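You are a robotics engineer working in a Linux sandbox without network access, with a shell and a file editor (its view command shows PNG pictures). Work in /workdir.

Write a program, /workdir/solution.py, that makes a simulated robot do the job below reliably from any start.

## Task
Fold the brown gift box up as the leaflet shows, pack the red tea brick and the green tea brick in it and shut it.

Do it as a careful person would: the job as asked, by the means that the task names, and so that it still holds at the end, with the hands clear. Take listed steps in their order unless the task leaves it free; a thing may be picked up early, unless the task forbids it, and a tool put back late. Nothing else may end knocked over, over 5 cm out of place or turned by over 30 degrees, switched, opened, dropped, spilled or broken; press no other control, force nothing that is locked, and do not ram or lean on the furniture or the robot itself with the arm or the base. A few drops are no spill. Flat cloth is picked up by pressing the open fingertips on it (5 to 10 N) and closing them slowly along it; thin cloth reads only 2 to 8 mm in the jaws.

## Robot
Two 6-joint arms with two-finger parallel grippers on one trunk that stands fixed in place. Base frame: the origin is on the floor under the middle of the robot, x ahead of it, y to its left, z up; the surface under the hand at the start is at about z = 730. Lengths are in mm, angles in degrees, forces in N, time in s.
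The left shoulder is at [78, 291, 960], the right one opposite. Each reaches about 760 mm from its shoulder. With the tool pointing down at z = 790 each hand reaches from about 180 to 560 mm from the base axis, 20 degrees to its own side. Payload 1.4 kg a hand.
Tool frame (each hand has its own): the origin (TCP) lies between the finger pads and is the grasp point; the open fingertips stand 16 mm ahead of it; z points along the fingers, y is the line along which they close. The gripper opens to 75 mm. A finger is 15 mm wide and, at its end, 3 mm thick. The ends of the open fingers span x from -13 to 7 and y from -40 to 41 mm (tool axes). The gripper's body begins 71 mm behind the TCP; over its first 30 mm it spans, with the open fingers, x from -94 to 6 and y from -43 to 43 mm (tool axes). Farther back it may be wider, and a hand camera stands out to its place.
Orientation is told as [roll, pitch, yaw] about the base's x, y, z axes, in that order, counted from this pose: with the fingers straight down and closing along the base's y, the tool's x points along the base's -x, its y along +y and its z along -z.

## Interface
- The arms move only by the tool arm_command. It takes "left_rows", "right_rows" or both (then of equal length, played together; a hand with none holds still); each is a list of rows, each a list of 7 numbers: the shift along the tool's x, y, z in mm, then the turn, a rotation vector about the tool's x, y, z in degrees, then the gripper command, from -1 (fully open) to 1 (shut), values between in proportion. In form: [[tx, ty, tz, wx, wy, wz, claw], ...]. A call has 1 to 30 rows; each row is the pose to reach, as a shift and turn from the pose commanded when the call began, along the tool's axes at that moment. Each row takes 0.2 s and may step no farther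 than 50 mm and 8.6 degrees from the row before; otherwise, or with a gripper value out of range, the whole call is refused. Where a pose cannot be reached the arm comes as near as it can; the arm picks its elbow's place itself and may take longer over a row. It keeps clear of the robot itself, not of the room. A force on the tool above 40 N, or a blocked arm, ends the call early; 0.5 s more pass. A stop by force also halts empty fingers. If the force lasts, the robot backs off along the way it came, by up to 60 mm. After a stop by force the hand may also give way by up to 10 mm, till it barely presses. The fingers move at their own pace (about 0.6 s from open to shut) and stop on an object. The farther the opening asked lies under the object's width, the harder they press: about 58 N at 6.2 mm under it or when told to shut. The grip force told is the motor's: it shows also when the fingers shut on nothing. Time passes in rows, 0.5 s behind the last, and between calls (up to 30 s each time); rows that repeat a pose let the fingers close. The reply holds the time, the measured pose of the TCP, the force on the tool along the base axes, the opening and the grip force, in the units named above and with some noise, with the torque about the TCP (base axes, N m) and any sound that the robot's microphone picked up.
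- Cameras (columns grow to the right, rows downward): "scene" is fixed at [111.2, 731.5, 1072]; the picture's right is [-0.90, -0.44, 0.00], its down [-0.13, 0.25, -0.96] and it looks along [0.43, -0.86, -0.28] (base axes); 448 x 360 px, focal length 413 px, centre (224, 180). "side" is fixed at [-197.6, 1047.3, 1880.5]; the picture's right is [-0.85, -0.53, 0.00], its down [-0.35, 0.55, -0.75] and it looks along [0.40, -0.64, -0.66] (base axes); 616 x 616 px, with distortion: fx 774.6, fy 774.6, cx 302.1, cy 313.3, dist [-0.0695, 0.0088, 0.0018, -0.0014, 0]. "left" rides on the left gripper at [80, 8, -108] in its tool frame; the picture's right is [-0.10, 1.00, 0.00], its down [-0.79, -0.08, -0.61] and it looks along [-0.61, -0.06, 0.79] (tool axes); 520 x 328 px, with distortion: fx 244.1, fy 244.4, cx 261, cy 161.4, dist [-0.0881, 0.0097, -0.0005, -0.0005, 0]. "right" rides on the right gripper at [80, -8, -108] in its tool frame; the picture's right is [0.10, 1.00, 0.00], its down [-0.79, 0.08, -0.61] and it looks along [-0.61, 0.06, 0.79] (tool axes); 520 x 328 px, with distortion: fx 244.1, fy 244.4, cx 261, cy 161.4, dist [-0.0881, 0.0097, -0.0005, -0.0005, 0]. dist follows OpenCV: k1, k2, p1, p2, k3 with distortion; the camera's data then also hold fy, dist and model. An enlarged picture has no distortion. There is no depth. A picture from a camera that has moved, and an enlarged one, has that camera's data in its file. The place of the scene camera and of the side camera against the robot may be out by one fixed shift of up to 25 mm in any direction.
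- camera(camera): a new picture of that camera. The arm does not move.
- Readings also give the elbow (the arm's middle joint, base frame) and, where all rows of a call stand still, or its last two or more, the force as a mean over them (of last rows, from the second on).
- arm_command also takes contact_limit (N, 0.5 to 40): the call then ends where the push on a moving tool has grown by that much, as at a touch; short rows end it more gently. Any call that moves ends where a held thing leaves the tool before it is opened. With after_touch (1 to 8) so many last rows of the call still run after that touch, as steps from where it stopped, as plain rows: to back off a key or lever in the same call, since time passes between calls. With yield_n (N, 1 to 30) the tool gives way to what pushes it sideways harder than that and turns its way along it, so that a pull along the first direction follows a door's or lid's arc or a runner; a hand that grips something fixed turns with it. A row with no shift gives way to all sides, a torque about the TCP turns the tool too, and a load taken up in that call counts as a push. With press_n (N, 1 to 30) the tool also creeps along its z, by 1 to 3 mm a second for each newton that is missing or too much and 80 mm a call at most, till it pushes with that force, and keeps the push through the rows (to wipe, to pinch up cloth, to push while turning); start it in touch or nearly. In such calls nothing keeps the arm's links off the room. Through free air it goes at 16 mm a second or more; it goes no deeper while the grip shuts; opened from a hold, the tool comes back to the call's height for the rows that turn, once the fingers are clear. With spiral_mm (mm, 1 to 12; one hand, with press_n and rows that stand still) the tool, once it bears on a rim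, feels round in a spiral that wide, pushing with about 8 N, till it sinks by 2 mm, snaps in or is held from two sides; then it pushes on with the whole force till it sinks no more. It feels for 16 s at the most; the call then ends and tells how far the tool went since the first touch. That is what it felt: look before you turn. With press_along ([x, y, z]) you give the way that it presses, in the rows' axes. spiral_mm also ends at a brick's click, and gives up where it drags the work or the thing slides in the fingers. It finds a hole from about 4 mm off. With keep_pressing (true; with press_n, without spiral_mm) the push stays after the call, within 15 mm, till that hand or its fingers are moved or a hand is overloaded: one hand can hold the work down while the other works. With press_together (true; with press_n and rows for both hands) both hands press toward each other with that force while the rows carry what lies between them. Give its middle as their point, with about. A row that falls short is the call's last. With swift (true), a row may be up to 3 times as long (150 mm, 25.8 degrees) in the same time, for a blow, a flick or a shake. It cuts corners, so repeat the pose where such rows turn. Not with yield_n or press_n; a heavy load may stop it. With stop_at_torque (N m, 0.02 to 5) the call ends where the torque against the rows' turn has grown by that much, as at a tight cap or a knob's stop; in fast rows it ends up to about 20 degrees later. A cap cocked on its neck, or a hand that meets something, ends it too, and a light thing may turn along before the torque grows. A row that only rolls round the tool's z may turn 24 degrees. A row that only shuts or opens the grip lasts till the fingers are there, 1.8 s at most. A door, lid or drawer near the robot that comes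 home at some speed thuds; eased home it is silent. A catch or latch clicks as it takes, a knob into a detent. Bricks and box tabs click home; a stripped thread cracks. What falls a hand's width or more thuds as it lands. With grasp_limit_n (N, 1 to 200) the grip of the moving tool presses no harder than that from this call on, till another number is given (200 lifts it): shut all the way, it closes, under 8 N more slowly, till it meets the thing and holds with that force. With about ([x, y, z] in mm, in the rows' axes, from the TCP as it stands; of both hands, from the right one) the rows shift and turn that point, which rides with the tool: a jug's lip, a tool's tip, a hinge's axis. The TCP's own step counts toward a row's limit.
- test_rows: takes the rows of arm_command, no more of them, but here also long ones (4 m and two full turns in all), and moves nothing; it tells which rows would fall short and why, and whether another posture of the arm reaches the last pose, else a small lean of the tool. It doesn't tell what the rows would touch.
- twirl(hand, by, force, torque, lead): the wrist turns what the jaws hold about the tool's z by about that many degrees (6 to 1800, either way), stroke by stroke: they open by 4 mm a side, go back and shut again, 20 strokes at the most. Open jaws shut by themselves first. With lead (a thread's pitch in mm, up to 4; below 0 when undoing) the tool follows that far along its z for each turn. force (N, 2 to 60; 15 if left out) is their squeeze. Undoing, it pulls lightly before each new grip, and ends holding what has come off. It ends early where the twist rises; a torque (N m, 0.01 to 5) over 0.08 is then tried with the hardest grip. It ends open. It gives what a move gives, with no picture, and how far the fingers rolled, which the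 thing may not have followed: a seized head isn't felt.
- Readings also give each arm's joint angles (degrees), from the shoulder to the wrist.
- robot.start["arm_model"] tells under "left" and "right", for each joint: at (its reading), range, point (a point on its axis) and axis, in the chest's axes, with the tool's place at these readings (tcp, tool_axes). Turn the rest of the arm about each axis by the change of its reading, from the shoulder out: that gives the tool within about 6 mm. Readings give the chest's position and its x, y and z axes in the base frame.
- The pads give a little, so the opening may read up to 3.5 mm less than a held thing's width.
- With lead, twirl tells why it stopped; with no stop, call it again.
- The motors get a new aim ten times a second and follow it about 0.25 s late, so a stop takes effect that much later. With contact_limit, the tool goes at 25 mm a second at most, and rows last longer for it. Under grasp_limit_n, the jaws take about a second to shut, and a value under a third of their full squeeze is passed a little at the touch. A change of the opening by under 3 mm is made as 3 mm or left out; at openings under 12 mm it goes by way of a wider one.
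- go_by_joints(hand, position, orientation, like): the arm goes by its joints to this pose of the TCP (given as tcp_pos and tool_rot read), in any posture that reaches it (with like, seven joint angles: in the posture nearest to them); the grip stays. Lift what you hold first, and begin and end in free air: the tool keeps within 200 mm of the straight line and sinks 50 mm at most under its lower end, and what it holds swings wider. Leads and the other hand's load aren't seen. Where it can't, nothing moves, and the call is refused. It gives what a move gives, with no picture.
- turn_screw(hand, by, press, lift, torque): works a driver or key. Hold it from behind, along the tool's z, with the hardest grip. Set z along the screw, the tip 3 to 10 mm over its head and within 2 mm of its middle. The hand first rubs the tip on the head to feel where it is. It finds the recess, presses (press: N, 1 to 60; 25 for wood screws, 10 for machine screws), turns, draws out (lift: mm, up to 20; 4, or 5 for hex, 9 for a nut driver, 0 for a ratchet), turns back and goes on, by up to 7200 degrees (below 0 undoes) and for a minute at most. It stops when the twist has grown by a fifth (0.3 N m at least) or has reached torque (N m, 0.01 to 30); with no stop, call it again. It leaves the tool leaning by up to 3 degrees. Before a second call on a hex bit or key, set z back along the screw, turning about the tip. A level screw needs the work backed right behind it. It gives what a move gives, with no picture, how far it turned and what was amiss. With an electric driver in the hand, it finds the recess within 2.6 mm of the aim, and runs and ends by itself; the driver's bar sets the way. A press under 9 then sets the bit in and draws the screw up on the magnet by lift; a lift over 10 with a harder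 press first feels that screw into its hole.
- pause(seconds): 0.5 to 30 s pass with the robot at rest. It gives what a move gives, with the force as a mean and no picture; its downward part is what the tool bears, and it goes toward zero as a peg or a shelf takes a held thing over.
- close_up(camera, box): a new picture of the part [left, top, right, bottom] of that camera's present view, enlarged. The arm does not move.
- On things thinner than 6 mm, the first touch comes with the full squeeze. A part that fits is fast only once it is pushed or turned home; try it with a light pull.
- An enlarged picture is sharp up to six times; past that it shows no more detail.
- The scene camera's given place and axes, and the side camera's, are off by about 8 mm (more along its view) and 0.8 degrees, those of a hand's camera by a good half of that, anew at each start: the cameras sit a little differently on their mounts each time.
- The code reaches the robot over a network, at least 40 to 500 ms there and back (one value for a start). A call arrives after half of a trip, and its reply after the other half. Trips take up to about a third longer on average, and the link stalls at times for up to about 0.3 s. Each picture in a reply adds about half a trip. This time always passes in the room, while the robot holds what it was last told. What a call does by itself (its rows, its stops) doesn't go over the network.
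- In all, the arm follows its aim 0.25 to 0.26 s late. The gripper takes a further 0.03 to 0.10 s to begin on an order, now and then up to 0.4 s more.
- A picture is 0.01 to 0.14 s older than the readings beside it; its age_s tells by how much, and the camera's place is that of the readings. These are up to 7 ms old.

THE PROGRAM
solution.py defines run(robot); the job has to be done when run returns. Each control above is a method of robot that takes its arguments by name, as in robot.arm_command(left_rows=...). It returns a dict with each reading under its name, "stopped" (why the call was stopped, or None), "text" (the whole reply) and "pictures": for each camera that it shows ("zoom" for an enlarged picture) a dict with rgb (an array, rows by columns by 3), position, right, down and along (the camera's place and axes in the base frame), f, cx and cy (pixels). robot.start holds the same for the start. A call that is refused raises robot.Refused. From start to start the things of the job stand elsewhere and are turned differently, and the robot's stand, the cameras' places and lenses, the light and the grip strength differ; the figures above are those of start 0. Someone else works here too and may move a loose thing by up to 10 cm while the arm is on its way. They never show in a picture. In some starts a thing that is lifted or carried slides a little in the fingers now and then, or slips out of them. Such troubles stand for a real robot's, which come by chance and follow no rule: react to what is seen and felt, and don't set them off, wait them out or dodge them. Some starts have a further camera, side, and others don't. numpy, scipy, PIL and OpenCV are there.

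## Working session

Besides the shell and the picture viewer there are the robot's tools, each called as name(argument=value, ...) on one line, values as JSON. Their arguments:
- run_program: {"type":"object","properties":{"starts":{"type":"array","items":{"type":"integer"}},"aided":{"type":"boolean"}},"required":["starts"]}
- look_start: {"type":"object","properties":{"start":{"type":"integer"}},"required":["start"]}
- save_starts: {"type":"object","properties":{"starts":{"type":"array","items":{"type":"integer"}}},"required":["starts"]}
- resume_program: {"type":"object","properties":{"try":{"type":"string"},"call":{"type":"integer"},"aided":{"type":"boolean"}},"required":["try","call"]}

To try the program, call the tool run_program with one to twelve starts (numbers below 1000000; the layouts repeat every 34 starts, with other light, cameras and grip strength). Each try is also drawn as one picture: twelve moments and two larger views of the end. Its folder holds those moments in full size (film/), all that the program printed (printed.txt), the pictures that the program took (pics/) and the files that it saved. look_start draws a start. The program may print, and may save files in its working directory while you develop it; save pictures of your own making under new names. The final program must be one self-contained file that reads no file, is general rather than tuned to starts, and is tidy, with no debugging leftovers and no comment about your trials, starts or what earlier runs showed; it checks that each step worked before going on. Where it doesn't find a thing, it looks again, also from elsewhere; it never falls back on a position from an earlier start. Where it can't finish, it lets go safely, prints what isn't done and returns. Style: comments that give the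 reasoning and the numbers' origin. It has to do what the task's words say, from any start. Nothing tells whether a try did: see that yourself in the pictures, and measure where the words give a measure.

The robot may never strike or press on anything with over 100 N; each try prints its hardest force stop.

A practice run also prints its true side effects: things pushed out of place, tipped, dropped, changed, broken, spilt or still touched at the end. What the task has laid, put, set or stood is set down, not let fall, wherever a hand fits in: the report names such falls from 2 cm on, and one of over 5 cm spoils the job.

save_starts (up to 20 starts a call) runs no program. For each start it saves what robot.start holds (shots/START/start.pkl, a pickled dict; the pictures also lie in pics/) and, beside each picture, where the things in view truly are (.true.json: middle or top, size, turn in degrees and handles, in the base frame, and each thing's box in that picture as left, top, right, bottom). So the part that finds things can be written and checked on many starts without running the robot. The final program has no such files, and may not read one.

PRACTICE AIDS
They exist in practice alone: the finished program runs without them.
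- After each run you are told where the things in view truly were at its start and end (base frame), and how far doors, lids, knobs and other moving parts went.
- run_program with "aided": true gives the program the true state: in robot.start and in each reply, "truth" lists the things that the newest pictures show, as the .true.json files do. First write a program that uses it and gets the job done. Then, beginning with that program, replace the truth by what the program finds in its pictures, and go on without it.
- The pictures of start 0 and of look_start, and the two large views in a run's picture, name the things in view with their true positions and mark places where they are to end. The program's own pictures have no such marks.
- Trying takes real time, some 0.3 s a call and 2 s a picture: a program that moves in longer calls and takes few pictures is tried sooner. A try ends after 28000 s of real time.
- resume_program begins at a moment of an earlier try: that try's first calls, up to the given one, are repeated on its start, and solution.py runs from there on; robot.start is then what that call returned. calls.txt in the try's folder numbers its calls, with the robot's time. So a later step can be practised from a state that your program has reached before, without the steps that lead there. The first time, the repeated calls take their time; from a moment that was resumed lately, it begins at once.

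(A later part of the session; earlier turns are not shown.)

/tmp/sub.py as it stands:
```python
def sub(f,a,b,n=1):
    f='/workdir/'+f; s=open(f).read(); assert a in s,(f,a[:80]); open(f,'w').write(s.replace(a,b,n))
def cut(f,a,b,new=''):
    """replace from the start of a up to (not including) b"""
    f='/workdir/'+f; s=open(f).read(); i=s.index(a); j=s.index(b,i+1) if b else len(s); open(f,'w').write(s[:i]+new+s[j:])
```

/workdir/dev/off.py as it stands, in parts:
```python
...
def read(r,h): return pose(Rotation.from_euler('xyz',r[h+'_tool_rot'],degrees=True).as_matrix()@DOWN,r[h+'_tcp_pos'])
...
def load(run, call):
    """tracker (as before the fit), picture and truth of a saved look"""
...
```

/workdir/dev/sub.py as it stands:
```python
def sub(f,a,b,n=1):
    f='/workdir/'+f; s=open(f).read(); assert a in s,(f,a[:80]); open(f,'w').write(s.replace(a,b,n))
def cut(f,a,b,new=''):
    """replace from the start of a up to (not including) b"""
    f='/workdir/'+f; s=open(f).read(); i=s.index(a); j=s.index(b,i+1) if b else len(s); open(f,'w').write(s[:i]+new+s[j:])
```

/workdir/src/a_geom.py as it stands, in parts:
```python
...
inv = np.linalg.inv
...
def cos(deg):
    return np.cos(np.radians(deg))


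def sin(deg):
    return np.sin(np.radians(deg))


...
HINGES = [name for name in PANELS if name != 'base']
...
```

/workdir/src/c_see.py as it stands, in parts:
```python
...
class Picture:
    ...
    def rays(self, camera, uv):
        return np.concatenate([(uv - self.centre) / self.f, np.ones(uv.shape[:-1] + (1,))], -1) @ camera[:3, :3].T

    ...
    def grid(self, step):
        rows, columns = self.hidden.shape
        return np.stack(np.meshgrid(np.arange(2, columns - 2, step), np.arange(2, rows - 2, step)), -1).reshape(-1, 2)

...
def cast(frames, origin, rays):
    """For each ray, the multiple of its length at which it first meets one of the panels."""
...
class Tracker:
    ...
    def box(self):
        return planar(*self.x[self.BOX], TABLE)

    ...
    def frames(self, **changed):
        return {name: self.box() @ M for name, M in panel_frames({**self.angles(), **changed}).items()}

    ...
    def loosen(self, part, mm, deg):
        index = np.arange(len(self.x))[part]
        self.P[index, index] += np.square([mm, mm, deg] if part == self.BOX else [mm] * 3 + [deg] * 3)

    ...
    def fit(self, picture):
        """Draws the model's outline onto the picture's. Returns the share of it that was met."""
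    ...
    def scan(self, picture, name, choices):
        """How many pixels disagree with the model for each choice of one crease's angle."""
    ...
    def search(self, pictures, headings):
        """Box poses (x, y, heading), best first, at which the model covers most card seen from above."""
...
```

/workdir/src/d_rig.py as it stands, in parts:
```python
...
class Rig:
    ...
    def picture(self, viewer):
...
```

```bash
cd /workdir; cat src/a_geom.py src/c_see.py; cat dev/off.py
```

```text
import itertools
import re

import cv2
import numpy as np
from scipy.ndimage import map_coordinates
from scipy.optimize import least_squares
from scipy.spatial import cKDTree
from scipy.spatial.transform import Rotation

inv = np.linalg.inv
X, Y, Z = np.eye(3)


def vec(*a):
    return np.array(a, float)


def cos(deg):
    return np.cos(np.radians(deg))


def sin(deg):
    return np.sin(np.radians(deg))


def wrap(deg):
    return (deg + 180) % 360 - 180


def unit(v):
    return v / np.maximum(np.linalg.norm(v, axis=-1, keepdims=True), 1e-9)


def rot(axis, deg):
    x, y, z = axis
    K = np.array([[0, -z, y], [z, 0, -x], [-y, x, 0]])
    return np.eye(3) + sin(deg) * K + (1 - cos(deg)) * K @ K


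def pose(R=np.eye(3), p=(0, 0, 0)):
    M = np.eye(4)
    M[:3, :3], M[:3, 3] = R, p
    return M


def planar(x, y, heading, z=0.0):
    return pose(rot(Z, heading), (x, y, z))


HALF_TURN = planar(0, 0, 180)


def heading(M):
    return np.degrees(np.arctan2(M[1, 0], M[0, 0]))


def carry(M, P):
    """Points P, given in the frame M, in M's parent frame."""
    return np.asarray(P) @ M[:3, :3].T + M[:3, 3]


def about(point, R):
    return pose(R, point - R @ point)


def shifted(M, d):
    return pose(p=d) @ M


def from_rotvec(w):
    return Rotation.from_rotvec(w).as_matrix()


def rotvec(R):
    return Rotation.from_matrix(R).as_rotvec()


def between(A, B, t):
    """The pose a share t of the straight way from A to B."""
    turn = rotvec(A[:3, :3].T @ B[:3, :3])
    return pose(A[:3, :3] @ from_rotvec(turn * t), A[:3, 3] + (B[:3, 3] - A[:3, 3]) * t)


# ---------------------------------------------------------------- the box
# Box frame: origin on the table under the middle of the base, x toward the lid, z up.
# Outlines and creases are the blank's own measures in mm, as it lies flat.
CARD = 2.8


def _mirrored(half):
    return half + [(x, -y) for x, y in half[::-1]]


def _panels():
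    """name: (parent, point on the crease, crease axis, outline)"""
    out = {
        'base': (None, None, None, _mirrored([(-66.6, 81.5), (66.7, 81.5)])),
        'front wall': ('base', (-66.6, 0), Y, _mirrored([(-105.6, 82.4), (-66.6, 82.2)])),
        'wall top': ('front wall', (-105.6, 0), Y, _mirrored([(-112.3, 79.3), (-105.6, 79.3)])),
        'inner wall': ('wall top', (-112.3, 0), Y, _mirrored(
            [(-149.7, 27.5), (-152.7, 29.5), (-152.7, 61), (-149.7, 63), (-149.7, 76.5), (-112.3, 78.9)])),
        'back wall': ('base', (66.7, 0), -Y, _mirrored([(66.7, 82.5), (105.7, 82.5)])),
        'lid': ('back wall', (105.7, 0), -Y, _mirrored([(105.7, 77.5), (228.3, 77.5)])),
        'lid flap': ('lid', (228.3, 0), -Y, _mirrored([(228.3, 72), (259, 61)])),
    }
    for side, s in (('left', 1), ('right', -1)):
        for name, parent, point, axis, outline in (
            (' side', 'base', (0, 81.5 * s), X * s, [(-63.5, 81.5), (-63.5, 120.8), (63.5, 120.8), (63.5, 81.5)]),
            (' front ear', side + ' side', (-63.2, 0), Y,
             [(-63.2, 84.5), (-113.3, 84.5), (-113.3, 109.5), (-94, 119), (-63.2, 119)]),
            (' back ear', side + ' side', (63.2, 0), -Y,
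             [(63.2, 119), (89, 119), (109.5, 109.5), (109.5, 84.5), (63.2, 84.5)]),
            (' lid wing', 'lid', (0, 77 * s), X * s,
             [(112, 77), (114, 86), (118, 91.5), (131, 101), (146, 108.3), (210, 108.3), (221.5, 77)]),
        ):
            out[side + name] = (parent, point, axis, [(x, y * s) for x, y in outline][::s])
    return out


PANELS = _panels()
HINGES = [name for name in PANELS if name != 'base']


def panel_frames(angles):
    """For each panel the motion that takes it from the flat blank to its folded place."""
    frames = {'base': np.eye(4)}
    for name in HINGES:
        parent, point, axis, _ = PANELS[name]
        frames[name] = frames[parent] @ about(vec(*point, CARD / 2), rot(axis, angles.get(name, 0)))
    return frames


def box_corners(angles):
    frames = panel_frames(angles)
    return np.vstack([carry(frames[n], [(x, y, CARD / 2) for x, y in PANELS[n][3]]) for n in PANELS])


# ---------------------------------------------------------------- pictures
TABLE = 730.0
BRICK = vec(85, 48, 22)
# Corners of one finger (y counted outward from its pad) and of the gripper's body, tool frame.
FINGER = np.array([(6.5, 0, 16), (6.5, 3, 16), (-6, 0, 16), (-6, 3, 16), (6.5, 7, -11), (6.5, 27, -55),
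                   (6.5, 27, -72), (6.5, 0, -72), (-45, 0, -33), (-80, 0, -60), (-40, 27, -72)], float)
BODY = np.array([(x, y, z) for x in (6, -98) for y in (-43, 43) for z in (-62, -80)], float)


def blur(image, sigma):
    return cv2.GaussianBlur(image.astype('f4'), (0, 0), sigma)


def sample(image, uv):
    return map_coordinates(image, np.moveaxis(uv[..., ::-1], -1, 0), order=1, mode='nearest')


def grown(mask, px):
    return cv2.dilate(mask.astype('u1'), cv2.getStructuringElement(cv2.MORPH_ELLIPSE, (2 * px + 1,) * 2)) > 0


class Picture:
    """An undistorted picture; `place` is the camera's pose, `pivot` the point its error turns about."""

    def __init__(self, data, viewer):
        self.viewer, rgb = viewer, data['rgb']
        self.f, self.centre = data['f'], vec(data['cx'], data['cy']) - 0.5
        if data.get('dist') is not None:
            K = np.array([[self.f, 0, self.centre[0]], [0, data.get('fy', self.f), self.centre[1]], [0, 0, 1]])
            self.f *= 0.93  # a little wider, to keep what the barrel distortion draws in
            flat = np.array([[self.f, 0, self.centre[0]], [0, self.f, self.centre[1]], [0, 0, 1]])
            maps = cv2.initUndistortRectifyMap(K, vec(*data['dist']), None, flat, rgb.shape[1::-1], cv2.CV_32FC1)
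            self.hidden = cv2.remap(np.ones(rgb.shape[:2], 'u1'), *maps, cv2.INTER_NEAREST) == 0
            rgb = cv2.remap(rgb, *maps, cv2.INTER_CUBIC, borderMode=cv2.BORDER_REPLICATE)
        else:
            self.hidden = np.zeros(rgb.shape[:2], bool)
        self.rgb = rgb
        axes = Rotation.from_matrix(np.c_[data['right'], data['down'], data['along']]).as_matrix()
        self.place = pose(axes, data['position'])
        self.pivot = self.place[:3, 3]
        # Ratios of the colour channels do not change in a shadow.
        logs = np.log(blur(rgb, 0.8) + 6)
        self.light = logs.mean(2)
        self.warm, self.ruddy = logs[..., 0] - logs[..., 2], logs[..., 0] - logs[..., 1]

    def project(self, camera, P):
        local = carry(inv(camera), P)
        return self.centre + self.f * local[..., :2] / np.maximum(local[..., 2:], 1e-3), local[..., 2]

    def rays(self, camera, uv):
        return np.concatenate([(uv - self.centre) / self.f, np.ones(uv.shape[:-1] + (1,))], -1) @ camera[:3, :3].T

    def on_level(self, camera, uv, z):
        rays = self.rays(camera, uv)
        return camera[:3, 3] + rays * (z - camera[2, 3]) / np.minimum(rays[..., 2:], -1e-3)

    def grid(self, step):
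        rows, columns = self.hidden.shape
        return np.stack(np.meshgrid(np.arange(2, columns - 2, step), np.arange(2, rows - 2, step)), -1).reshape(-1, 2)

    def shows(self, uv, depth):
        rows, columns = self.hidden.shape
        inside = (uv > 2).all(-1) & (uv < (columns - 3, rows - 3)).all(-1) & (depth > 20)
        cell = np.clip(uv, 0, (columns - 1, rows - 1)).round().astype(int)
        return inside & ~self.hidden[cell[..., 1], cell[..., 0]]

    def hide_fingers(self, tool, width):
        mask = np.zeros(self.hidden.shape, 'u1')
        for part in [(FINGER + Y * width / 2) * vec(1, s, 1) for s in (1, -1)] + [BODY]:
            uv = self.project(self.place, carry(tool, part))[0]
            cv2.fillConvexPoly(mask, cv2.convexHull(np.clip(uv, -3e4, 3e4).astype('i4')), 1)
        self.hidden |= grown(mask, int(self.f / 50))

    def hide_balls(self, camera, centres):
        mask = np.zeros(self.hidden.shape, 'u1')
        ring = np.array([(cos(a), sin(a)) for a in range(0, 360, 30)])
        for centre, radius in zip(centres, RADII):
            sight = unit(centre - camera[:3, 3])
            first = unit(np.cross(sight, camera[:3, 1]))
            uv, depth = self.project(camera, centre + (radius + 4) * ring @ [first, np.cross(sight, first)])
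            if depth.min() > 10:
                cv2.fillConvexPoly(mask, cv2.convexHull(np.clip(uv, -3e4, 3e4).astype('i4')), 1)
        self.hidden |= mask > 0

    def table_tint(self):
        """The grey table's colour ratios, which tell this camera's colour cast."""
        uv = self.grid(3)
        spot = self.on_level(self.place, uv, TABLE)
        uv = uv[(abs(spot[:, 0] - 470) < 170) & (abs(spot[:, 1]) < 500) & self.shows(uv, np.full(len(uv), 99))]
        warm, ruddy = self.warm[uv[:, 1], uv[:, 0]], self.ruddy[uv[:, 1], uv[:, 0]]
        grey = abs(warm - np.percentile(warm, 20)) < 0.15
        return np.median(warm[grey]), np.median(ruddy[grey])

    def sort_colours(self, tint):
        """Against the table, card is 0.5 warmer, the red brick 1 ruddier and the green one 0.6 less so."""
        warm, ruddy = self.warm - tint[0], self.ruddy - tint[1]
        self.bricks = {}
        for name, mask in (('red', ruddy > 0.5), ('green', (ruddy < -0.25) & (ruddy < warm - 0.1))):
            mask = cv2.morphologyEx((mask & (self.light > 2.7)).astype('u1'), cv2.MORPH_OPEN, np.ones((2, 2)))
            count, labels = cv2.connectedComponents(grown(mask, 3).astype('u1'))
            blobs = [np.argwhere((labels == i) & (mask > 0))[:, ::-1].astype('i4') for i in range(1, count)]
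            self.bricks[name] = [cv2.convexHull(b)[:, 0] for b in sorted(blobs, key=len)[::-1][:4] if len(b) > 20]
        self.unseen = self.hidden.astype('u1')
        for hull in self.bricks['red'] + self.bricks['green']:
            cv2.fillConvexPoly(self.unseen, hull, 1)
        self.unseen = grown(self.unseen, 3)
        self.card = blur(np.clip((warm - 0.25) / 0.25, -1, 1), 0.7)  # 1 on card, -1 off it

    def outline(self):
        """Points on the card's outline, to a part of a pixel, and their outward normals."""
        on = self.card > 0
        uv = np.argwhere(on & grown(~on, 1) & ~self.unseen)[:, ::-1].astype(float)
        smooth = blur(self.card, 1.2)
        normal = -unit(np.stack([sample(g, uv) for g in np.gradient(smooth)[::-1]], -1))
        inner, outer = sample(self.card, uv), sample(self.card, uv + 1.5 * normal)
        uv = uv + normal * np.clip(1.5 * inner / np.maximum(inner - outer, 1e-3), 0, 1.5)[:, None]
        clear = sample(smooth, uv - 3 * normal) - sample(smooth, uv + 3 * normal) > 1
        return uv[clear], normal[clear]


def fit_fingertips(picture, tool, width):
    """Where the tool truly is in its camera's frame, from the open fingertips' edges; and a score."""
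    corners = np.array([(6.5, 7, -11), (6.5, 2.7, 14.6), (6.2, 1.9, 15.8), (6.2, 0, 15.6), (-6, 0, 15.6),
                        (-20, 0, 0.6)]) + Y * width / 2
    edges = [(a + (b - a) * (i + 0.5) / n, unit(b - a))
             for a, b, n in zip(corners, corners[1:], (14, 2, 6, 6, 8)) for i in range(n)]
    slopes = np.gradient(blur(picture.light + picture.warm, 0.6))[::-1]
    told, eye = inv(picture.place) @ tool, np.eye(4)
    fingers, seen, scores = [], [], []
    for mirror in (vec(1, 1, 1), vec(1, -1, 1)):
        P, along = np.moveaxis(np.array(edges) * mirror, 1, 0)
        uv, ahead, inside = (picture.project(eye, carry(told, p))[0]
                             for p in (P, P + along, vec(0, width / 2 + 0.3, 3) * mirror))
        normal = unit((ahead - uv)[:, ::-1] * (1, -1))
        normal *= np.sign(((uv - inside) * normal).sum(1))[:, None]
        best = np.zeros(2)
        for reach, step in ((picture.f * 0.09, 1.5), (2, 0.1)):
            shifts = np.stack(np.meshgrid(*[np.arange(-reach, reach, step)] * 2), -1).reshape(-1, 2) + best
            rise = sum(sample(slope, uv + shifts[:, None]) * normal[:, i] for i, slope in enumerate(slopes))
            score = (np.sign(rise) * np.sqrt(abs(rise))).mean(1)
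            best = shifts[score.argmax()]
        fingers.append(P)
        seen.append(uv.mean(0) + best)
        scores.append(score.max())
    middle = carry(told, np.mean(fingers, (0, 1)))

    def moved(x):
        return shifted(about(middle, rot(Z, x[3])) @ told, x[:3])

    fit = least_squares(lambda x: (picture.project(eye, carry(moved(x), fingers))[0].mean(1) - seen).ravel(),
                        np.zeros(4))
    return moved(fit.x), min(scores)


def fit_brick(picture, camera, hull, floor):
    """Pose of a brick that lies flat at height `floor` and whose outline is `hull`; and the misfit in mm."""
    ways = np.array([(cos(a), sin(a)) for a in range(0, 360, 10)])
    reach = hull @ ways.T
    # Where something hides the brick, the hull only tells how far it reaches at the least.
    whole = picture.shows(hull[reach.argmax(0)] + 4 * ways, np.full(len(ways), 99))
    corners = np.array(list(itertools.product((-0.48, 0.48), (-0.47, 0.47), (0.05, 0.95)))) * BRICK  # rounded
    guess = picture.on_level(camera, (hull.min(0) + hull.max(0)) / 2, floor + BRICK[2] / 2)
    scale = picture.project(camera, guess)[1] / picture.f

    def misfit(x):
        uv = picture.project(camera, carry(planar(*x, floor), corners))[0]
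        over = ((uv @ ways.T).max(0) - reach.max(0)) * scale
        return np.where(whole, over, np.minimum(over, 0.05 * over))

    fit = min((least_squares(misfit, (*guess[:2], turn), loss='soft_l1', max_nfev=25) for turn in (0, 60, 120)),
              key=lambda f: f.cost)
    return planar(*fit.x, floor), np.sqrt(np.mean(fit.fun ** 2)) + 6 * max(0, 0.75 - whole.mean())


# ---------------------------------------------------------------- following the box
def _blank_samples():
    """A map of the blank's panels in half-millimetre cells, and points along each panel's rim."""
    cells = np.full((520, 880), -1, 'i1')
    rims = []
    for index, (_, _, _, outline) in enumerate(PANELS.values()):
        corners = np.array(outline, float)
        cv2.fillPoly(cells, [((corners + (170, 130)) * 2).round().astype('i4')], index)
        after = np.roll(corners, -1, 0)
        sense = np.sign((corners[:, 0] * after[:, 1] - corners[:, 1] * after[:, 0]).sum())
        for a, b in zip(corners, after):
            count, along = int(np.linalg.norm(b - a) / 4), unit(b - a)
            rims += [(*(a + (b - a) * (i + 0.5) / count), 0, *(sense * along[::-1] * (1, -1)), 0, index)
                     for i in range(count if count > 1 else 0)]
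    rims = np.array(rims)
    return cells, rims[:, :3], rims[:, 3:6], rims[:, 6].astype(int)


CELLS, RIM, RIM_OUT, RIM_PANEL = _blank_samples()
NAMES = list(PANELS)


def carried_by(hinge, name):
    return name is not None and (name == hinge or carried_by(hinge, PANELS[name][0]))


CARRIES = np.array([[carried_by(hinge, name) for hinge in HINGES] for name in NAMES])


def cast(frames, origin, rays):
    """For each ray, the multiple of its length at which it first meets one of the panels."""
    nearest = np.full(len(rays), np.inf)
    for name, frame in frames.items():
        start, way = carry(inv(frame), origin), rays @ frame[:3, :3]
        for face in (0, CARD):
            t = (face - start[2]) / np.where(abs(way[:, 2]) < 1e-9, 1e-9, way[:, 2])
            cell = np.clip((start[:2] + t[:, None] * way[:, :2] + (170, 130)) * 2 + 0.5, 0, (879, 519)).astype(int)
            hit = (CELLS[cell[:, 1], cell[:, 0]] == NAMES.index(name)) & (t > 0)
            nearest = np.where(hit, np.minimum(nearest, t), nearest)
    return nearest


class Tracker:
    """A Kalman filter over the box's place, its creases' angles and the pose error of each viewer.

    A hand truly lies millimetres and degrees from its reading, so a picture tells only where the
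    box is against that hand. The filter shares each surprise out between box and hand.
    """
    BOX = slice(0, 3)
    VIEWER = {'left': slice(3, 9), 'right': slice(9, 15), 'scene': slice(15, 21)}
    CREASE = {name: 21 + i for i, name in enumerate(HINGES)}

    def __init__(self):
        self.x = np.zeros(21 + len(HINGES))
        spread = [50, 50, 20] + ([8] * 3 + [3] * 3) * 2 + [15] * 3 + [1] * 3 + [0.3] * len(HINGES)
        self.P = np.diag(np.square(spread))

    def box(self):
        return planar(*self.x[self.BOX], TABLE)

    def angles(self):
        return {name: self.x[i] for name, i in self.CREASE.items()}

    def angle(self, name):
        return self.x[self.CREASE[name]]

    def frames(self, **changed):
        return {name: self.box() @ M for name, M in panel_frames({**self.angles(), **changed}).items()}

    def error(self, viewer):
        e = self.x[self.VIEWER[viewer]]
        return from_rotvec(np.radians(e[3:])), e[:3]

    def camera(self, picture):
        R, d = self.error(picture.viewer)
        return shifted(about(picture.pivot, R) @ picture.place, d)

    def loosen(self, part, mm, deg):
        index = np.arange(len(self.x))[part]
        self.P[index, index] += np.square([mm, mm, deg] if part == self.BOX else [mm] * 3 + [deg] * 3)

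    def expect(self, name, angle, spread):
        i = self.CREASE[name]
        self.P[i], self.P[:, i] = 0, 0
        self.x[i], self.P[i, i] = angle, spread ** 2

    def rim(self):
        """Points along each panel's rim in the base frame, with the ways out of the panel and off its inner face."""
        own = np.array(list(self.frames().values()))[RIM_PANEL]
        return (np.einsum('nij,nj->ni', own[:, :3, :3], RIM) + own[:, :3, 3],
                np.einsum('nij,nj->ni', own[:, :3, :3], RIM_OUT), own[:, :3, 2])

    def _edges(self, picture):
        """The model's rim points that should show against the background, with their Jacobian."""
        camera, frames = self.camera(picture), self.frames()
        eye, (P, out, up) = camera[:3, 3], self.rim()
        from_above, from_outside = ((eye - P) * up).sum(1) > 0, ((eye - P) * out).sum(1) > 0
        P = P + CARD * up * (from_above != from_outside)[:, None]  # the cut's edge that makes the outline
        across = unit(np.cross(P - eye, np.cross(up, out)))
        across *= np.sign((across * (out + up * np.where(from_above != from_outside, 1, -1)[:, None])).sum(1))[:, None]
        uv, depth = picture.project(camera, P)
        keep = picture.shows(uv, depth)
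        for px in (2, 6):
            keep[keep] = np.isinf(cast(frames, eye, (P + across * (depth * px / picture.f)[:, None] - eye)[keep]))
        P, uv, depth, across = P[keep], uv[keep], depth[keep], across[keep]
        normal = unit((across @ camera[:3, :3])[:, :2])
        pull = np.c_[normal, -((uv - picture.centre) * normal).sum(1) / picture.f] @ camera[:3, :3].T
        pull *= (picture.f / depth)[:, None]  # pixels along the normal for each mm that the point moves

        def turning(point):
            return np.radians(np.cross(P - point, pull))

        J = np.zeros((len(P), len(self.x)))
        J[:, self.BOX] = np.c_[pull[:, :2], turning(self.box()[:3, 3])[:, 2]]
        J[:, self.VIEWER[picture.viewer]] = -np.c_[pull, turning(picture.pivot)]
        for i, name in enumerate(HINGES):
            parent, point, axis, _ = PANELS[name]
            swing = turning(carry(frames[parent], (*point, CARD / 2))) @ frames[parent][:3, :3] @ axis
            J[:, self.CREASE[name]] = swing * CARRIES[RIM_PANEL[keep], i]
        return uv, normal, J

    def fit(self, picture):
        """Draws the model's outline onto the picture's. Returns the share of it that was met."""
        seen, seen_normal = picture.outline()
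        if len(seen) < 30:
            return 0.0
        tree = cKDTree(np.c_[seen, 25 * seen_normal])
        prior, known = self.x.copy(), inv(self.P)
        for share in 0.7 ** np.arange(11):
            uv, normal, J = self._edges(picture)
            if len(uv) < 10:
                self.x = prior
                return 0.0
            near = tree.query(np.c_[uv, 25 * normal])[1]
            miss = ((seen[near] - uv) * normal).sum(1)
            allowed = 1.2 + share * np.sqrt((J @ self.P * J).sum(1))
            weight = (1 + ((seen[near] - uv) ** 2).sum(1) / (1.5 * allowed) ** 2) ** -2
            weight *= (seen_normal[near] * normal).sum(1) > 0.8
            # Neighbouring points err alike, so each counts as if it were 2 pixels uncertain.
            gained = J.T * weight / (2 + 0.3 * (allowed - 1.2)) ** 2
            total = known + gained @ J
            self.x = self.x + np.linalg.solve(total, gained @ miss - known @ (self.x - prior))
        self.P = inv(total)
        return float((weight > 0.25).mean())

    def scan(self, picture, name, choices):
        """How many pixels disagree with the model for each choice of one crease's angle."""
        camera, uv = self.camera(picture), picture.grid(3)
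        uv = uv[~picture.unseen[uv[:, 1], uv[:, 0]]]
        rays, card = picture.rays(camera, uv), picture.card[uv[:, 1], uv[:, 0]]
        moving = [n for n in NAMES if carried_by(name, n)]
        free = np.isinf(cast({n: M for n, M in self.frames().items() if n not in moving}, camera[:3, 3], rays))
        costs = []
        for choice in choices:
            frames = self.frames(**{name: choice})
            costs.append(-card[free][np.isfinite(cast({n: frames[n] for n in moving}, camera[:3, 3], rays[free]))].sum())
        return np.array(costs) - min(costs)

    def search(self, pictures, headings):
        """Box poses (x, y, heading), best first, at which the model covers most card seen from above."""
        cell, half = 6.0, 46
        xs, ys = np.arange(120, 820, cell), np.arange(-500, 500, cell)
        floor = np.stack(np.meshgrid(xs, ys, [TABLE + CARD], indexing='ij'), -1)[:, :, 0]
        patch = np.stack(np.meshgrid(*[np.arange(-half, half + 1) * cell] * 2, [CARD], indexing='ij'), -1).reshape(-1, 3)
        views = []
        for picture in pictures:
            camera = self.camera(picture)
            uv, depth = picture.project(camera, floor)
            views.append((camera[:3, 3], sample(picture.card * ~picture.unseen, uv) * picture.shows(uv, depth)))
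        here, found = vec(*self.x[:2], TABLE), []
        for turn in headings:
            frames = {n: planar(*here[:2], turn, TABLE) @ M for n, M in panel_frames(self.angles()).items()}
            score = 0
            for eye, view in views:
                shadow = np.isfinite(cast(frames, eye, here + patch - eye)).reshape(2 * half + 1, -1)
                score = score + cv2.filter2D(view.astype('f4'), -1, shadow.astype('f4'), borderType=cv2.BORDER_CONSTANT)
            i, j = np.unravel_index(score.argmax(), score.shape)
            found.append((-score[i, j], xs[i], ys[j], turn))
        return [vec(*f[1:]) for f in sorted(found)]

    def find(self, pictures, headings):
        """Finds the box anew. Its two ends look alike, so the best few unlike headings are all fitted."""
        before, tried = (self.x.copy(), self.P.copy()), []
        for guess in self.search(pictures, headings):
            if len(tried) < 3 and all(abs(wrap(guess[2] - other[1][2])) > 15 for other in tried):
                self.x, self.P = before[0].copy(), before[1].copy()
                self.x[self.BOX], self.P[self.BOX], self.P[:, self.BOX] = guess, 0, 0
                self.loosen(self.BOX, 15, 5)
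                tried.append((np.mean([self.fit(picture) for picture in pictures]), self.x, self.P))
        met, self.x, self.P = max(tried, key=lambda t: t[0])
        return met
import pickle,json,glob,sys,time
exec(''.join(open(f'/workdir/src/{n}.py').read() for n in ('a_geom','b_arm','c_see')))
np.set_printoptions(precision=1,suppress=True,linewidth=200)
def read(r,h): return pose(Rotation.from_euler('xyz',r[h+'_tool_rot'],degrees=True).as_matrix()@DOWN,r[h+'_tcp_pos'])
def overlay(t,p,scale=1.5):
    im=np.clip(p.rgb[...,::-1].astype('f4')*1.5,0,255).astype('u1'); im[p.unseen]=im[p.unseen]//2+np.array([60,0,0],'u1'); im=cv2.resize(im,None,fx=scale,fy=scale,interpolation=cv2.INTER_CUBIC)
    for u in p.outline()[0]: cv2.circle(im,tuple(((u+.5)*scale-.5).round().astype(int)),0,(0,255,255))
    for u in t._edges(p)[0]: cv2.circle(im,tuple(((u+.5)*scale-.5).round().astype(int)),1,(0,0,255),-1)
    return im
def sheet(ims,cols,f='/tmp/m.png'):
    H=max(i.shape[0] for i in ims); W=max(i.shape[1] for i in ims); ims=[cv2.copyMakeBorder(i,0,H-i.shape[0],0,W-i.shape[1],0) for i in ims]
    while len(ims)%cols: ims.append(ims[0]*0)
    cv2.imwrite(f,np.vstack([np.hstack(ims[i:i+cols]) for i in range(0,len(ims),cols)]))
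def truth_of(n):
    out={}
    for f in glob.glob(f'/workdir/shots/{n}/pics/*.true.json'):
        for t in json.load(open(f))['things']: out[t['name'].replace('brown gift box','box').replace('box ','')]=t
    return out
import os
def load(run, call):
    """tracker (as before the fit), picture and truth of a saved look"""
    d = glob.glob(f'/workdir/runs/{run}*')[0]; s = pickle.load(open(f'{d}/seen_{call:04d}.pkl', 'rb'))
    cams = [int(l.split()[0]) for l in open(d + '/calls.txt') if l.split()[-1] == 'camera' or 'close_up' in l]
    files = sorted(glob.glob(d + '/pics/*.png'), key=lambda f: int(os.path.basename(f).split('_')[0]))
    f = files[len(files) - (len(cams) - cams.index(call))]
    assert s['viewer'] in os.path.basename(f), f
    data = json.load(open(f[:-3] + 'json')); data['rgb'] = cv2.imread(f)[..., ::-1].copy()
    p = Picture(data, s['viewer']); p.place, p.pivot = s['place'], s['pivot']
    p.hidden = np.unpackbits(s['hidden'])[:p.hidden.size].reshape(p.hidden.shape) > 0; p.sort_colours(s['tint'])
    t = Tracker(); t.x, t.P = s['x'].copy(), s['P'].copy()
    return t, p, s['truth']
def wire(t, p, im, scale):
    cam = t.camera(p)
    for n, M in t.frames().items():
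        if n in ('lid', 'lid flap', 'wall top', 'front wall'):
            P = carry(M, [(x, y, 0) for x, y in PANELS[n][3]])
            for a, b in zip(P, np.roll(P, -1, 0)):
                uv, dep = p.project(cam, np.linspace(a, b, 40))
                for u in uv[dep > 10]: cv2.circle(im, tuple(((u + .5) * scale - .5).round().astype(int)), 0, (0, 255, 0))
    return im
```

```bash
cd /workdir; python3 - <<'E'
import pickle,glob
exec(''.join(open(f).read() for f in sorted(glob.glob('/workdir/src/[a-h]_*.py'))))
m=pickle.load(open('runs/046_start0/marks.pkl','rb')); t=0;c=0
for k in m: print(k['name'],k['calls']-c,round(k['time']-t),k['x'][:3].round(), end=' | '); t=k['time'];c=k['calls']
E
echo; for r in 029 030 031 032 033 034 035 036 037 038; do ls runs/${r}*/seen_*.pkl 2>/dev/null | wc -l; done | xargs; ls runs | xargs; sed -n '1,140p' runs/029_start0/log.txt | grep -E "look|WORK|move" | cut -c1-140 | head -50
```

```text
survey 7 4 [388.  56.  -1.] | parked 16 42 [388.  56.  -1.] | left side 54 135 [383.  59.   0.] | moved 8 18 [422.  77. -59.] | right side 68 174 [417.  83. -61.] | left front ear 17 46 [416.  84. -60.] | moved 9 23 [424.  81. -88.] | right front ear 18 47 [424.  83. -88.] | inner wall 13 36 [424.  84. -89.] | front wall 23 55 [423.  89. -89.] | tabs 25 58 [423.  88. -89.] | right back ear 18 50 [423.  88. -88.] | moved 26 69 [483. -39. 105.] | left back ear 17 46 [482. -39. 106.] | lid flap 29 69 [483. -44. 105.] | left lid wing 58 135 [483. -44. 103.] | moved 11 34 [342. -73. -60.] | right lid wing 41 101 [338. -77. -59.] | moved 8 24 [405.  41. -74.] | moved 9 25 [401.  40. -89.] | right back ear 17 48 [401.  40. -89.] | back wall 26 60 [402.  41. -89.] | lid 49 117 [402.  42. -89.] | 
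76 6 6 3 49 0 18 9 41 14
003_start0 004_start0 005_start0 006_start0 007_start0 008_start0 008_start21 008_start3 009_start0 010_start0 011_start26 012_start26 013_start26 014_start26 015_start26 016_start21 017_start21 018_start21 019_start21 020_start5 020_start6 020_start8 021_start18 021_start6 021_start8 022_start14 022_start6 022_start8 023_start0 023_start5 024_start5 025_start5 026_start5 027_start0 027_start5 028_start0 028_start5 029_start0 029_start5 030_start0 031_start0 032_start0 033_start0 034_start0 035_start0 036_start0 037_start0 038_start0 039_start0 040_start0 041_start0 042_start0 043_start0 044_start0 045_start0 046_start0
WORK left side left 15
  look left c27 met0.89 box[387.7 56.3 -0.8] err[-1.3 3.8 1.3 1.2 1.6 3.3]
  look left c38 met0.84 box[387.7 59.4 -0.9] err[-1.9 -0.1 5.6 1.1 3.0 3.3]
  look left c52 met0.90 box[383.4 62.8 -0.5] err[-0.2 -1.7 1.6 1.3 1.7 3.1]
  look left c54 met0.87 box[383.1 63.0 -0.5] err[-0.1 -1.7 0.9 1.4 1.4 3.2]
  look left c64 met0.90 box[383.4 58.8 -0.2] err[-0.2 -1.6 0.2 1.5 1.3 3.2]
  look left c66 met0.81 box[383.3 58.7 -0.1] err[-0.1 -1.5 0.1 1.3 1.2 3.2]
  look left c68 met0.90 box[383.3 58.7 -0.0] err[-0.2 -0.0 0.4 1.4 1.2 3.4]
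  look left c77 met0.79 box[382.7 58.7 0.2] err[-0.0 -0.1 -0.3 1.3 1.2 3.4]
move left 21 [424 80] -60
  look left c79 met0.78 box[383.0 58.7 -0.1] err[-0.4 -0.3 -0.4 1.2 1.4 3.3]
  look left c85 met0.83 box[422.4 77.0 -59.2] err[-0.4 -0.4 -0.8 0.8 1.2 3.2]
moved c85 t198 l:F[0 -0 -1] w30.0 g0 B[420 87]-59
== mark moved call 85
WORK right side left 10
  look left c88 met0.80 box[423.0 77.1 -58.9] err[0.8 1.3 -1.1 1.6 0.8 3.1]
  look left c99 met0.85 box[422.6 77.0 -58.7] err[1.1 1.2 -2.5 0.9 -0.4 2.3]
  look left c113 met0.85 box[415.2 82.0 -59.9] err[0.0 3.1 -1.1 2.1 0.5 2.3]
  look left c115 met0.70 box[415.5 82.4 -60.4] err[-1.2 3.0 -1.5 2.2 0.7 1.8]
  look left c126 met0.83 box[416.7 82.7 -60.4] err[-1.3 3.0 -1.6 2.1 0.9 1.9]
  look left c128 met0.82 box[416.6 82.8 -60.4] err[-1.2 3.0 -1.1 2.0 0.9 1.8]
  look left c130 met0.79 box[416.5 82.9 -60.4] err[-2.4 1.7 -0.3 1.9 1.0 1.7]
  look left c140 met0.84 box[417.2 83.3 -60.6] err[-2.4 1.6 -0.9 1.9 1.1 1.8]
  look left c142 met0.76 box[417.1 83.1 -60.5] err[-2.2 1.7 -1.0 2.0 1.1 1.9]
  look left c144 met0.81 box[416.9 83.1 -60.3] err[-3.2 0.4 0.2 1.8 1.1 1.9]
  look left c153 met0.79 box[417.0 82.5 -60.7] err[-3.2 0.4 -0.6 2.0 1.2 1.9]
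WORK left front ear left 13
  look right c156 met0.87 box[417.2 84.0 -60.1] err[-1.7 -14.9 1.4 0.2 1.3 -0.5]
  look left c161 met0.81 box[416.2 83.6 -59.7] err[-2.7 -6.3 2.5 1.7 1.5 2.6]
move left 21 [424 80] -90
  look left c173 met0.72 box[415.5 81.1 -59.7] err[-2.3 -3.4 3.4 1.7 1.2 2.8]
  look left c179 met0.75 box[424.2 81.4 -88.4] err[-2.3 -1.9 2.8 1.7 1.3 3.1]
moved c179 t441 l:F[-1 -0 -1] w30.0 g0 B[426 95]-88
== mark moved call 179
WORK right front ear left 12
  look right c182 met0.94 box[423.8 82.7 -88.2] err[-0.9 -14.9 2.0 -0.1 1.5 -0.1]
  look left c188 met0.64 box[423.7 82.8 -88.2] err[-0.7 -7.1 0.2 0.4 2.5 2.7]
WORK inner wall left 15
  look left c201 met0.76 box[424.4 83.5 -88.7] err[-2.2 -9.2 3.2 1.1 1.9 2.8]
WORK front wall left 15
  look right c213 met0.78 box[424.3 90.0 -88.3] err[-0.6 -13.0 1.4 -0.4 1.1 0.1]
  look left c218 met0.84 box[423.5 88.4 -88.4] err[-0.8 -8.1 5.2 0.3 2.7 2.2]
  look left c224 met0.73 box[423.5 88.3 -88.4] err[-1.0 -7.6 4.5 0.5 2.8 2.3] WT=10/1
WORK tabs left 14
  look right c229 met0.71 box[423.2 87.8 -88.4] err[1.0 -14.0 -0.2 -1.0 1.5 -0.3]
  look left c234 met0.77 box[423.2 87.8 -88.5] err[-2.0 -9.5 4.4 0.4 2.7 2.3]
```

```bash
cd /workdir; cat runs/03[0-9]*/log.txt runs/04*/log.txt | grep -o "met[0-9.]*" | sort | cut -c1-6 | uniq -c | xargs; free -m; nproc; df -h /workdir | tail -1; du -sh runs; cat dev/mk.sh dev/show.sh
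```

```text
2 met 2 met0.5 9 met0.6 27 met0.7 91 met0.8 37 met0.9
               total        used        free      shared  buff/cache   available
Mem:            3984         344        3568          13         296        3639
Swap:              0           0           0
2
/dev/vda        252G  2.2G   80G   3% /
570M	runs
cd /workdir; cat src/[a-h]_*.py dev/dbg.py "${@/#/dev/}" > solution.py; python3 -m py_compile solution.py
#!/bin/bash
# last run's log, without the good looks. usage: show.sh [NNN] [from-pattern]
cd /workdir; n=$(ls runs | sort -V | tail -1 | cut -d_ -f1); r=${1:-$n}; [ "$r" = - ] && r=$n
for d in runs/${r}_*; do echo "--- $d"; sed -n "/${2:-.}/,\$p" $d/log.txt | grep -v -e '^  look.*met0\.[789]' -e '^== mark' -e '^cal' -e '^land' -e '^  brick' -e '^brick' -e '^parked' -e '^table' -e '^under' -e '^bit ' -e '^survey' -e '^found' -e '^handle' -e '^slid' | sed -e 's/ w0.0 g[0-9]*//' -e 's/ t[0-9]* / /' -e 's/-0\([] ]\)/0\1/g' -e "s/the commanded.*//; s/(the readings.*//" | cut -c1-140 | head -${3:-110}; grep -A12 Traceback $d/printed.txt | tail -6; done
```

```bash
cd /workdir; cat > /tmp/e.py <<'E'
exec(open('/workdir/dev/sub.py').read())
cut('src/c_see.py','    def scan(self','    def search(self','''    def cover(self, picture, shape=()):
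        """Cells of the picture where the model lies on card, less those where it does not."""
        camera, uv = self.camera(picture), picture.grid(4)
        uv = uv[~picture.unseen[uv[:, 1], uv[:, 0]]]
        uv = uv[np.isfinite(cast(self.frames(**dict(shape)), camera[:3, 3], picture.rays(camera, uv)))]
        return float(picture.card[uv[:, 1], uv[:, 0]].sum())

    def follow(self, picture, shapes=()):
        """Fits the picture, and takes one of the other shapes, or another place, if that covers it better."""
        def attempt(shape, place=None):
            self.x, self.P = start[0].copy(), start[1].copy()
            for name, angle in shape.items():
                self.expect(name, angle, 5)
            if place is not None:
                self.put(place)
            met = self.fit(picture)
            return self.cover(picture), met, self.x, self.P, shape

        start = self.x, self.P
        best = attempt({})
        if shapes:
            covers = [self.cover(picture, shape) for shape in shapes]
            if max(covers) > best[0] + 5:
                other = attempt(shapes[np.argmax(covers)])
                best = other if other[0] > best[0] + 8 else best
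        if best[1] < 0.72:  # a good view meets three quarters of the outline and more
            self.x, self.P = best[2:4]
            for place in (start[0][self.BOX], self.search([picture], start[0][2] + np.arange(-40, 41, 8))[0]):
                other = attempt(best[4], place)
                best = other if other[0] > best[0] + 0.015 * abs(best[0]) and other[1] > best[1] + 0.05 else best
        self.x, self.P = best[2:4] if best[1] > 0.35 else start
        return best[1]

''')
sub('src/c_see.py','''                self.x[self.BOX], self.P[self.BOX], self.P[:, self.BOX] = guess, 0, 0
                self.loosen(self.BOX, 15, 5)
''','''                self.put(guess)
''')
sub('src/c_see.py','''    def expect(self''','''    def put(self, place):
        self.x[self.BOX], self.P[self.BOX], self.P[:, self.BOX] = place, 0, 0
        self.loosen(self.BOX, 15, 5)

    def expect(self''')
E
python3 /tmp/e.py; cat > /tmp/t1.py <<'E'
import sys
exec(open('/workdir/dev/off.py').read())
rng=np.random.default_rng(int(sys.argv[1]))
def rel(t,p):  # box centre in the camera frame
    return (inv(t.camera(p))@t.box())[:3,3]
for run in sys.argv[2:]:
    d=glob.glob(f'/workdir/runs/{run}*')[0]
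    log=open(d+'/log.txt').read()
    for f in sorted(glob.glob(d+'/seen_*.pkl'))[:70:2]:
        c=int(f[-8:-4])
        if f'c{c} met' not in log: continue
        try: t,p,tr=load(run,c)
        except Exception as e: print(c,'load',e); continue
        x0,P0=t.x.copy(),t.P.copy(); t0=time.time()
        met=t.follow(p); dt=time.time()-t0; good=t.x.copy(); r=rel(t,p); cov=t.cover(p)
        s=f'{run} {c} {p.viewer[0]} met{met:.2f} cov{cov:.0f} d{np.linalg.norm(good[:2]-x0[:2]):.0f} {dt:.1f}s |'
        for mm in (12,30,90):
            a=rng.uniform(0,360); t.x,t.P=x0.copy(),P0.copy(); t.x[:3]+=(mm*cos(a),mm*sin(a),rng.uniform(-1,1)*mm/4)
            m=t.follow(p); s+=f' {m:.2f} e{np.linalg.norm(rel(t,p)-r):.0f},{abs(t.x[2]-good[2]):.0f} |'
        print(s,flush=True)
E
export OMP_NUM_THREADS=1 OPENBLAS_NUM_THREADS=1; (timeout 280 python3 /tmp/t1.py 1 029_start0 > /tmp/o1 2>&1 &  timeout 280 python3 /tmp/t1.py 2 033 038 046 > /tmp/o2 2>&1; wait); cat /tmp/o1 /tmp/o2 | sed 's/_start0//' | head -70
```

```text
029 38 l met0.84 cov602 d3 0.1s | 0.76 e6,3 | 0.86 e4,0 | 0.82 e4,0 |
029 54 l met0.87 cov1551 d0 0.1s | 0.91 e2,0 | 0.93 e4,0 | 0.82 e36,0 |
029 66 l met0.81 cov1299 d0 0.1s | 0.92 e0,0 | 0.91 e0,0 | 0.89 e8,0 |
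029 77 l met0.79 cov1341 d1 0.1s | 0.76 e1,0 | 0.82 e0,0 | 0.83 e0,0 |
029 85 l met0.83 cov1053 d0 0.1s | 0.85 e1,1 | 0.83 e1,1 | 0.88 e0,2 |
029 99 l met0.85 cov835 d0 0.1s | 0.82 e3,1 | 0.88 e1,1 | 0.88 e0,1 |
029 115 l met0.70 cov1736 d0 0.5s | 0.82 e0,1 | 0.82 e0,0 | 0.57 e70,2 |
029 128 l met0.82 cov1579 d0 0.1s | 0.90 e0,0 | 0.91 e0,0 | 0.90 e0,1 |
029 140 l met0.84 cov1595 d1 0.1s | 0.79 e1,0 | 0.90 e0,0 | 0.90 e0,0 |
029 144 l met0.81 cov1632 d0 0.1s | 0.91 e1,0 | 0.90 e1,0 | 0.91 e1,0 |
029 156 r met0.87 cov1630 d1 0.1s | 0.88 e1,2 | 0.86 e1,3 | 0.90 e0,0 |
029 173 l met0.72 cov1365 d3 0.1s | 0.71 e1,0 | 0.70 e5,1 | 0.81 e1,0 |
029 182 r met0.94 cov1449 d1 0.1s | 0.93 e1,0 | 0.97 e0,0 | 0.97 e0,0 |
029 201 l met0.76 cov1430 d1 0.1s | 0.77 e0,2 | 0.79 e1,3 | 0.84 e1,1 |
029 218 l met0.84 cov799 d2 0.1s | 0.79 e6,2 | 0.85 e1,0 | 0.84 e1,0 |
029 229 r met0.71 cov2090 d1 0.5s | 0.61 e6,2 | 0.85 e0,0 | 0.83 e0,0 |
029 253 l met0.90 cov1295 d0 0.1s | 0.82 e12,1 | 0.94 e1,0 | 0.93 e0,1 |
033 237 r met0.74 cov2180 d0 0.1s | 0.85 e0,0 | 0.85 e0,0 | 0.86 e0,0 |
033 257 l met0.87 cov977 d0 0.1s | 0.86 e3,3 | 0.89 e0,2 | 0.89 e0,2 |
033 267 l met0.66 cov1099 d0 0.5s | 0.66 e1,2 | 0.64 e2,3 | 0.77 e1,0 |
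033 285 l met0.84 cov1435 d0 0.1s | 0.84 e0,0 | 0.86 e0,0 | 0.90 e0,0 |
033 293 l met0.96 cov1392 d2 0.1s | 0.95 e1,0 | 0.95 e3,1 | 0.96 e1,1 |
033 302 r met0.88 cov1566 d1 0.1s | 0.89 e0,1 | 0.89 e1,1 | 0.91 e0,1 |
033 310 r met0.76 cov1377 d0 0.1s | 0.74 e0,0 | 0.81 e0,0 | 0.81 e0,0 |
033 333 l met0.90 cov1403 d1 0.1s | 0.90 e1,0 | 0.94 e0,0 | 0.96 e0,1 |
033 348 l met0.80 cov1217 d3 0.1s | 0.81 e0,0 | 0.81 e1,0 | 0.83 e1,1 |
033 352 l met0.89 cov1734 d0 0.1s | 0.94 e0,0 | 0.94 e0,0 | 0.95 e1,2 |
033 365 l met0.87 cov1214 d1 0.1s | 0.86 e1,1 | 0.87 e0,6 | 0.91 e1,3 |
033 376 l met0.82 cov765 d0 0.1s | 0.76 e2,0 | 0.86 e0,0 | 0.85 e0,1 |
033 391 l met0.90 cov1320 d0 0.1s | 0.79 e3,2 | 0.94 e0,1 | 0.94 e0,0 |
033 403 l met0.92 cov1267 d1 0.1s | 0.92 e0,0 | 0.95 e0,0 | 0.95 e0,1 |
033 413 r met0.84 cov1470 d10 0.1s | 0.82 e0,0 | 0.86 e1,2 | 0.86 e0,2 |
033 426 r met0.86 cov1438 d6 0.1s | 0.89 e1,1 | 0.94 e2,1 | 0.94 e2,1 |
033 441 r met0.84 cov982 d6 0.1s | 0.86 e0,0 | 0.88 e3,2 | 0.90 e0,0 |
033 445 r met0.89 cov1534 d0 0.1s | 0.97 e0,0 | 0.97 e0,1 | 0.97 e0,1 |
033 459 l met0.89 cov1383 d1 0.1s | 0.90 e0,1 | 0.91 e0,2 | 0.96 e0,0 |
033 468 l met0.81 cov1623 d1 0.1s | 0.80 e0,1 | 0.85 e0,1 | 0.86 e0,0 |
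033 479 r met0.76 cov1615 d0 0.1s | 0.74 e1,1 | 0.88 e1,0 | 0.88 e0,0 |
033 512 l met0.91 cov553 d0 0.1s | 0.90 e1,0 | 0.89 e2,2 | 0.93 e0,1 |
033 534 r met0.92 cov1235 d1 0.1s | 0.93 e4,2 | 0.92 e1,2 | 0.93 e1,1 |
038 460 r met0.72 cov1500 d0 0.1s | 0.77 e0,3 | 0.78 e1,4 | 0.87 e0,1 |
038 469 l met0.85 cov1409 d5 0.1s | 0.82 e0,0 | 0.84 e0,3 | 0.89 e0,0 |
038 478 r met0.92 cov1278 d1 0.1s | 0.91 e0,2 | 0.90 e1,1 | 0.94 e0,1 |
038 496 l met0.88 cov1295 d2 0.1s | 0.90 e2,0 | 0.89 e1,1 | 0.95 e0,1 |
038 508 r met0.69 cov1384 d0 0.3s | 0.84 e1,0 | 0.83 e1,0 | 0.84 e2,0 |
038 517 r met0.79 cov787 d0 0.1s | 0.52 e13,2 | 0.89 e4,0 | 0.91 e5,1 |
038 526 r met0.79 cov722 d0 0.1s | 0.78 e2,2 | 0.85 e2,0 | 0.90 e20,1 |
046 522 l met0.84 cov1250 d0 0.1s | 0.81 e5,3 | 0.91 e1,1 | 0.18 e88,15 |
046 534 l met0.86 cov793 d0 0.1s | 0.89 e2,0 | 0.89 e2,0 | 0.89 e2,0 |
046 545 l met0.81 cov857 d1 0.1s | 0.79 e1,0 | 0.81 e1,0 | 0.79 e1,0 |
```

```bash
cd /workdir; cat > /tmp/e.py <<'E'
exec(open('/workdir/dev/sub.py').read())
cut('src/c_see.py','        if best[1] < 0.72:','        self.x, self.P = best[2:4] if best[1] > 0.35','''        places = [start[0][self.BOX]]
        if best[1] < 0.8:  # a good view meets four fifths of the outline
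            self.x, self.P = best[2:4]
            places.append(self.search([picture], start[0][2] + np.arange(-40, 41, 8))[0])
        for place in places:
            other = attempt(best[4], place)
            best = other if other[0] > best[0] + 0.015 * abs(best[0]) and other[1] > best[1] + 0.05 else best
''')
E
python3 /tmp/e.py; cat > /tmp/t2.py <<'E'
import sys,re
exec(open('/workdir/dev/off.py').read())
for run in sys.argv[1:]:
    d=glob.glob(f'/workdir/runs/{run}*')[0]; name=None
    for line in open(d+'/log.txt').readlines()[:400]:
        if line.startswith('WORK'): name=' '.join(line.split()[1:-2])
        if line.startswith('move'): name=None
        m=re.search(r'look \w+ c(\d+)',line)
        if not m or name not in HINGES or 'ear' in name or name=='lid': continue
        c=int(m[1])
        try: t,p,tr=load(run,c)
        except Exception as e: continue
        x0,P0=t.x.copy(),t.P.copy(); true=tr[name]['now']
        s=f'{run[:3]} {c} {p.viewer[0]} {name:15s} true {true:4.0f} |'; t0=time.time()
        for first in (true,3,20,45,66,88):
            t.x,t.P=x0.copy(),P0.copy(); t.expect(name,first,6)
            t.follow(p,[{name:a} for a in range(0,105,6)]); e=t.angle(name)-true; s+=f' {e:4.0f}' if abs(e)>2.5 else '    .'
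        print(s,f'{(time.time()-t0)/6:.1f}s',flush=True)
E
export OMP_NUM_THREADS=1 OPENBLAS_NUM_THREADS=1; (timeout 280 python3 /tmp/t2.py 029_start0 029_start5 > /tmp/o1 2>&1 &  timeout 280 python3 /tmp/t2.py 033 038 > /tmp/o2 2>&1; wait); cat /tmp/o1 /tmp/o2 | head -90
```

```text
029 27 l left side       true    0 |    .    .   14   37   51    . 0.5s
029 38 l left side       true   16 |   -4  -11   -3    7   -6   -6 0.4s
029 52 l left side       true   70 |    .  -36  -45  -17    .    . 0.4s
029 54 l left side       true   70 |    .    .    .   -4    .    . 0.3s
029 64 l left side       true   85 |    .    .    .    .    .    . 0.4s
029 66 l left side       true   85 |    .    .    .    .    .    . 0.3s
029 68 l left side       true   85 |    .    .    .    3    .    . 0.3s
029 77 l left side       true   87 |    .    .    .    .    .    . 0.5s
029 88 l right side      true    1 |    .    .   15   31   41    3 0.5s
029 99 l right side      true   14 |   -3   -5    .    3   -5   -5 0.3s
029 113 l right side      true   67 |    .    .  -12   -5    .    5 0.3s
029 115 l right side      true   67 |    .    .    .   -4    .    . 0.5s
029 126 l right side      true   84 |    .    .    .    .   -3    . 0.3s
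029 128 l right side      true   84 |    .    .    .    .    .    . 0.3s
029 130 l right side      true   84 |    .    .    .    .    .    . 0.3s
029 140 l right side      true   86 |    .    .    .    .   -3    . 0.3s
029 142 l right side      true   86 |    .    .    .    .    .    . 0.5s
029 144 l right side      true   86 |    .    .    .    .    .    . 0.5s
029 153 l right side      true   87 |    .    .    .    .   -4    . 0.6s
029 201 l inner wall      true    0 |    .    .   16   34   48    8 0.5s
029 213 r front wall      true   -0 |    .    .    6    .    .    . 0.4s
029 218 l front wall      true    0 |    .    .    .    .    .    . 0.4s
029 224 l front wall      true   41 |   -3   -3   -4   -3   -3   -3 0.7s
033 323 l lid flap        true    0 |    .    .   14   34   50    . 0.6s
033 333 l lid flap        true   16 |    .   -7    .   12   22   -3 0.3s
033 335 l lid flap        true   16 |    .   -5    .    6   -3   -3 0.3s
033 348 l lid flap        true   69 |    .    9    9   -4    .   22 0.4s
033 350 l lid flap        true   69 |    .    .    .   -4    .    4 0.3s
033 352 l lid flap        true   69 |    .    .    .    .    .    3 0.3s
033 362 l lid flap        true  103 |    .    .    .    .    .  -10 0.3s
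033 365 l left lid wing   true    1 |    .    3   13   31    .    5 0.5s
033 374 l left lid wing   true   18 |    .   -7    3   12   22    5 0.3s
033 376 l left lid wing   true   18 |    .   -3    .    7    .    . 0.4s
033 389 l left lid wing   true   68 |    .    .   -6    .    .   20 0.3s
033 391 l left lid wing   true   68 |    .    .    .    .    .    . 0.3s
033 393 l left lid wing   true   68 |    .    .    .    .    .    . 0.3s
033 403 l left lid wing   true   98 |    .    .    .    .    .    . 0.3s
033 416 r right lid wing  true    1 |    .    .   14   38   55    8 0.4s
033 426 r right lid wing  true   17 |    .   -8    .   12    .    4 0.3s
033 428 r right lid wing  true   17 |    .   -3    .    8    .    . 0.3s
033 441 r right lid wing  true   61 |    .  -33  -16   -5    .   28 0.4s
033 443 r right lid wing  true   61 |    .    .    .   -3    .    . 0.3s
033 445 r right lid wing  true   61 |    .    .    .    .    .    . 0.3s
033 456 r right lid wing  true   95 |    .    3    3    3    3    . 0.4s
033 468 l back wall       true   -0 |    .    .    .    .    .    . 0.4s
033 472 r back wall       true    0 |    .    .    .    .    .    . 0.3s
033 479 r back wall       true    0 |    .    .    .    .    .    . 0.6s
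033 485 r back wall       true    0 |    .    .    .    .    .    . 0.4s
038 496 l back wall       true   -0 |    .    .    .    .    .    . 0.4s
038 501 r back wall       true    0 |    .    .    .    .    .    . 0.6s
038 508 r back wall       true   10 |    .    .    .    .    .    . 0.9s
038 510 r back wall       true   10 |    .    .    .    .    .    . 0.9s
038 517 r back wall       true   43 |    .    .    .    .    .    . 0.7s
```

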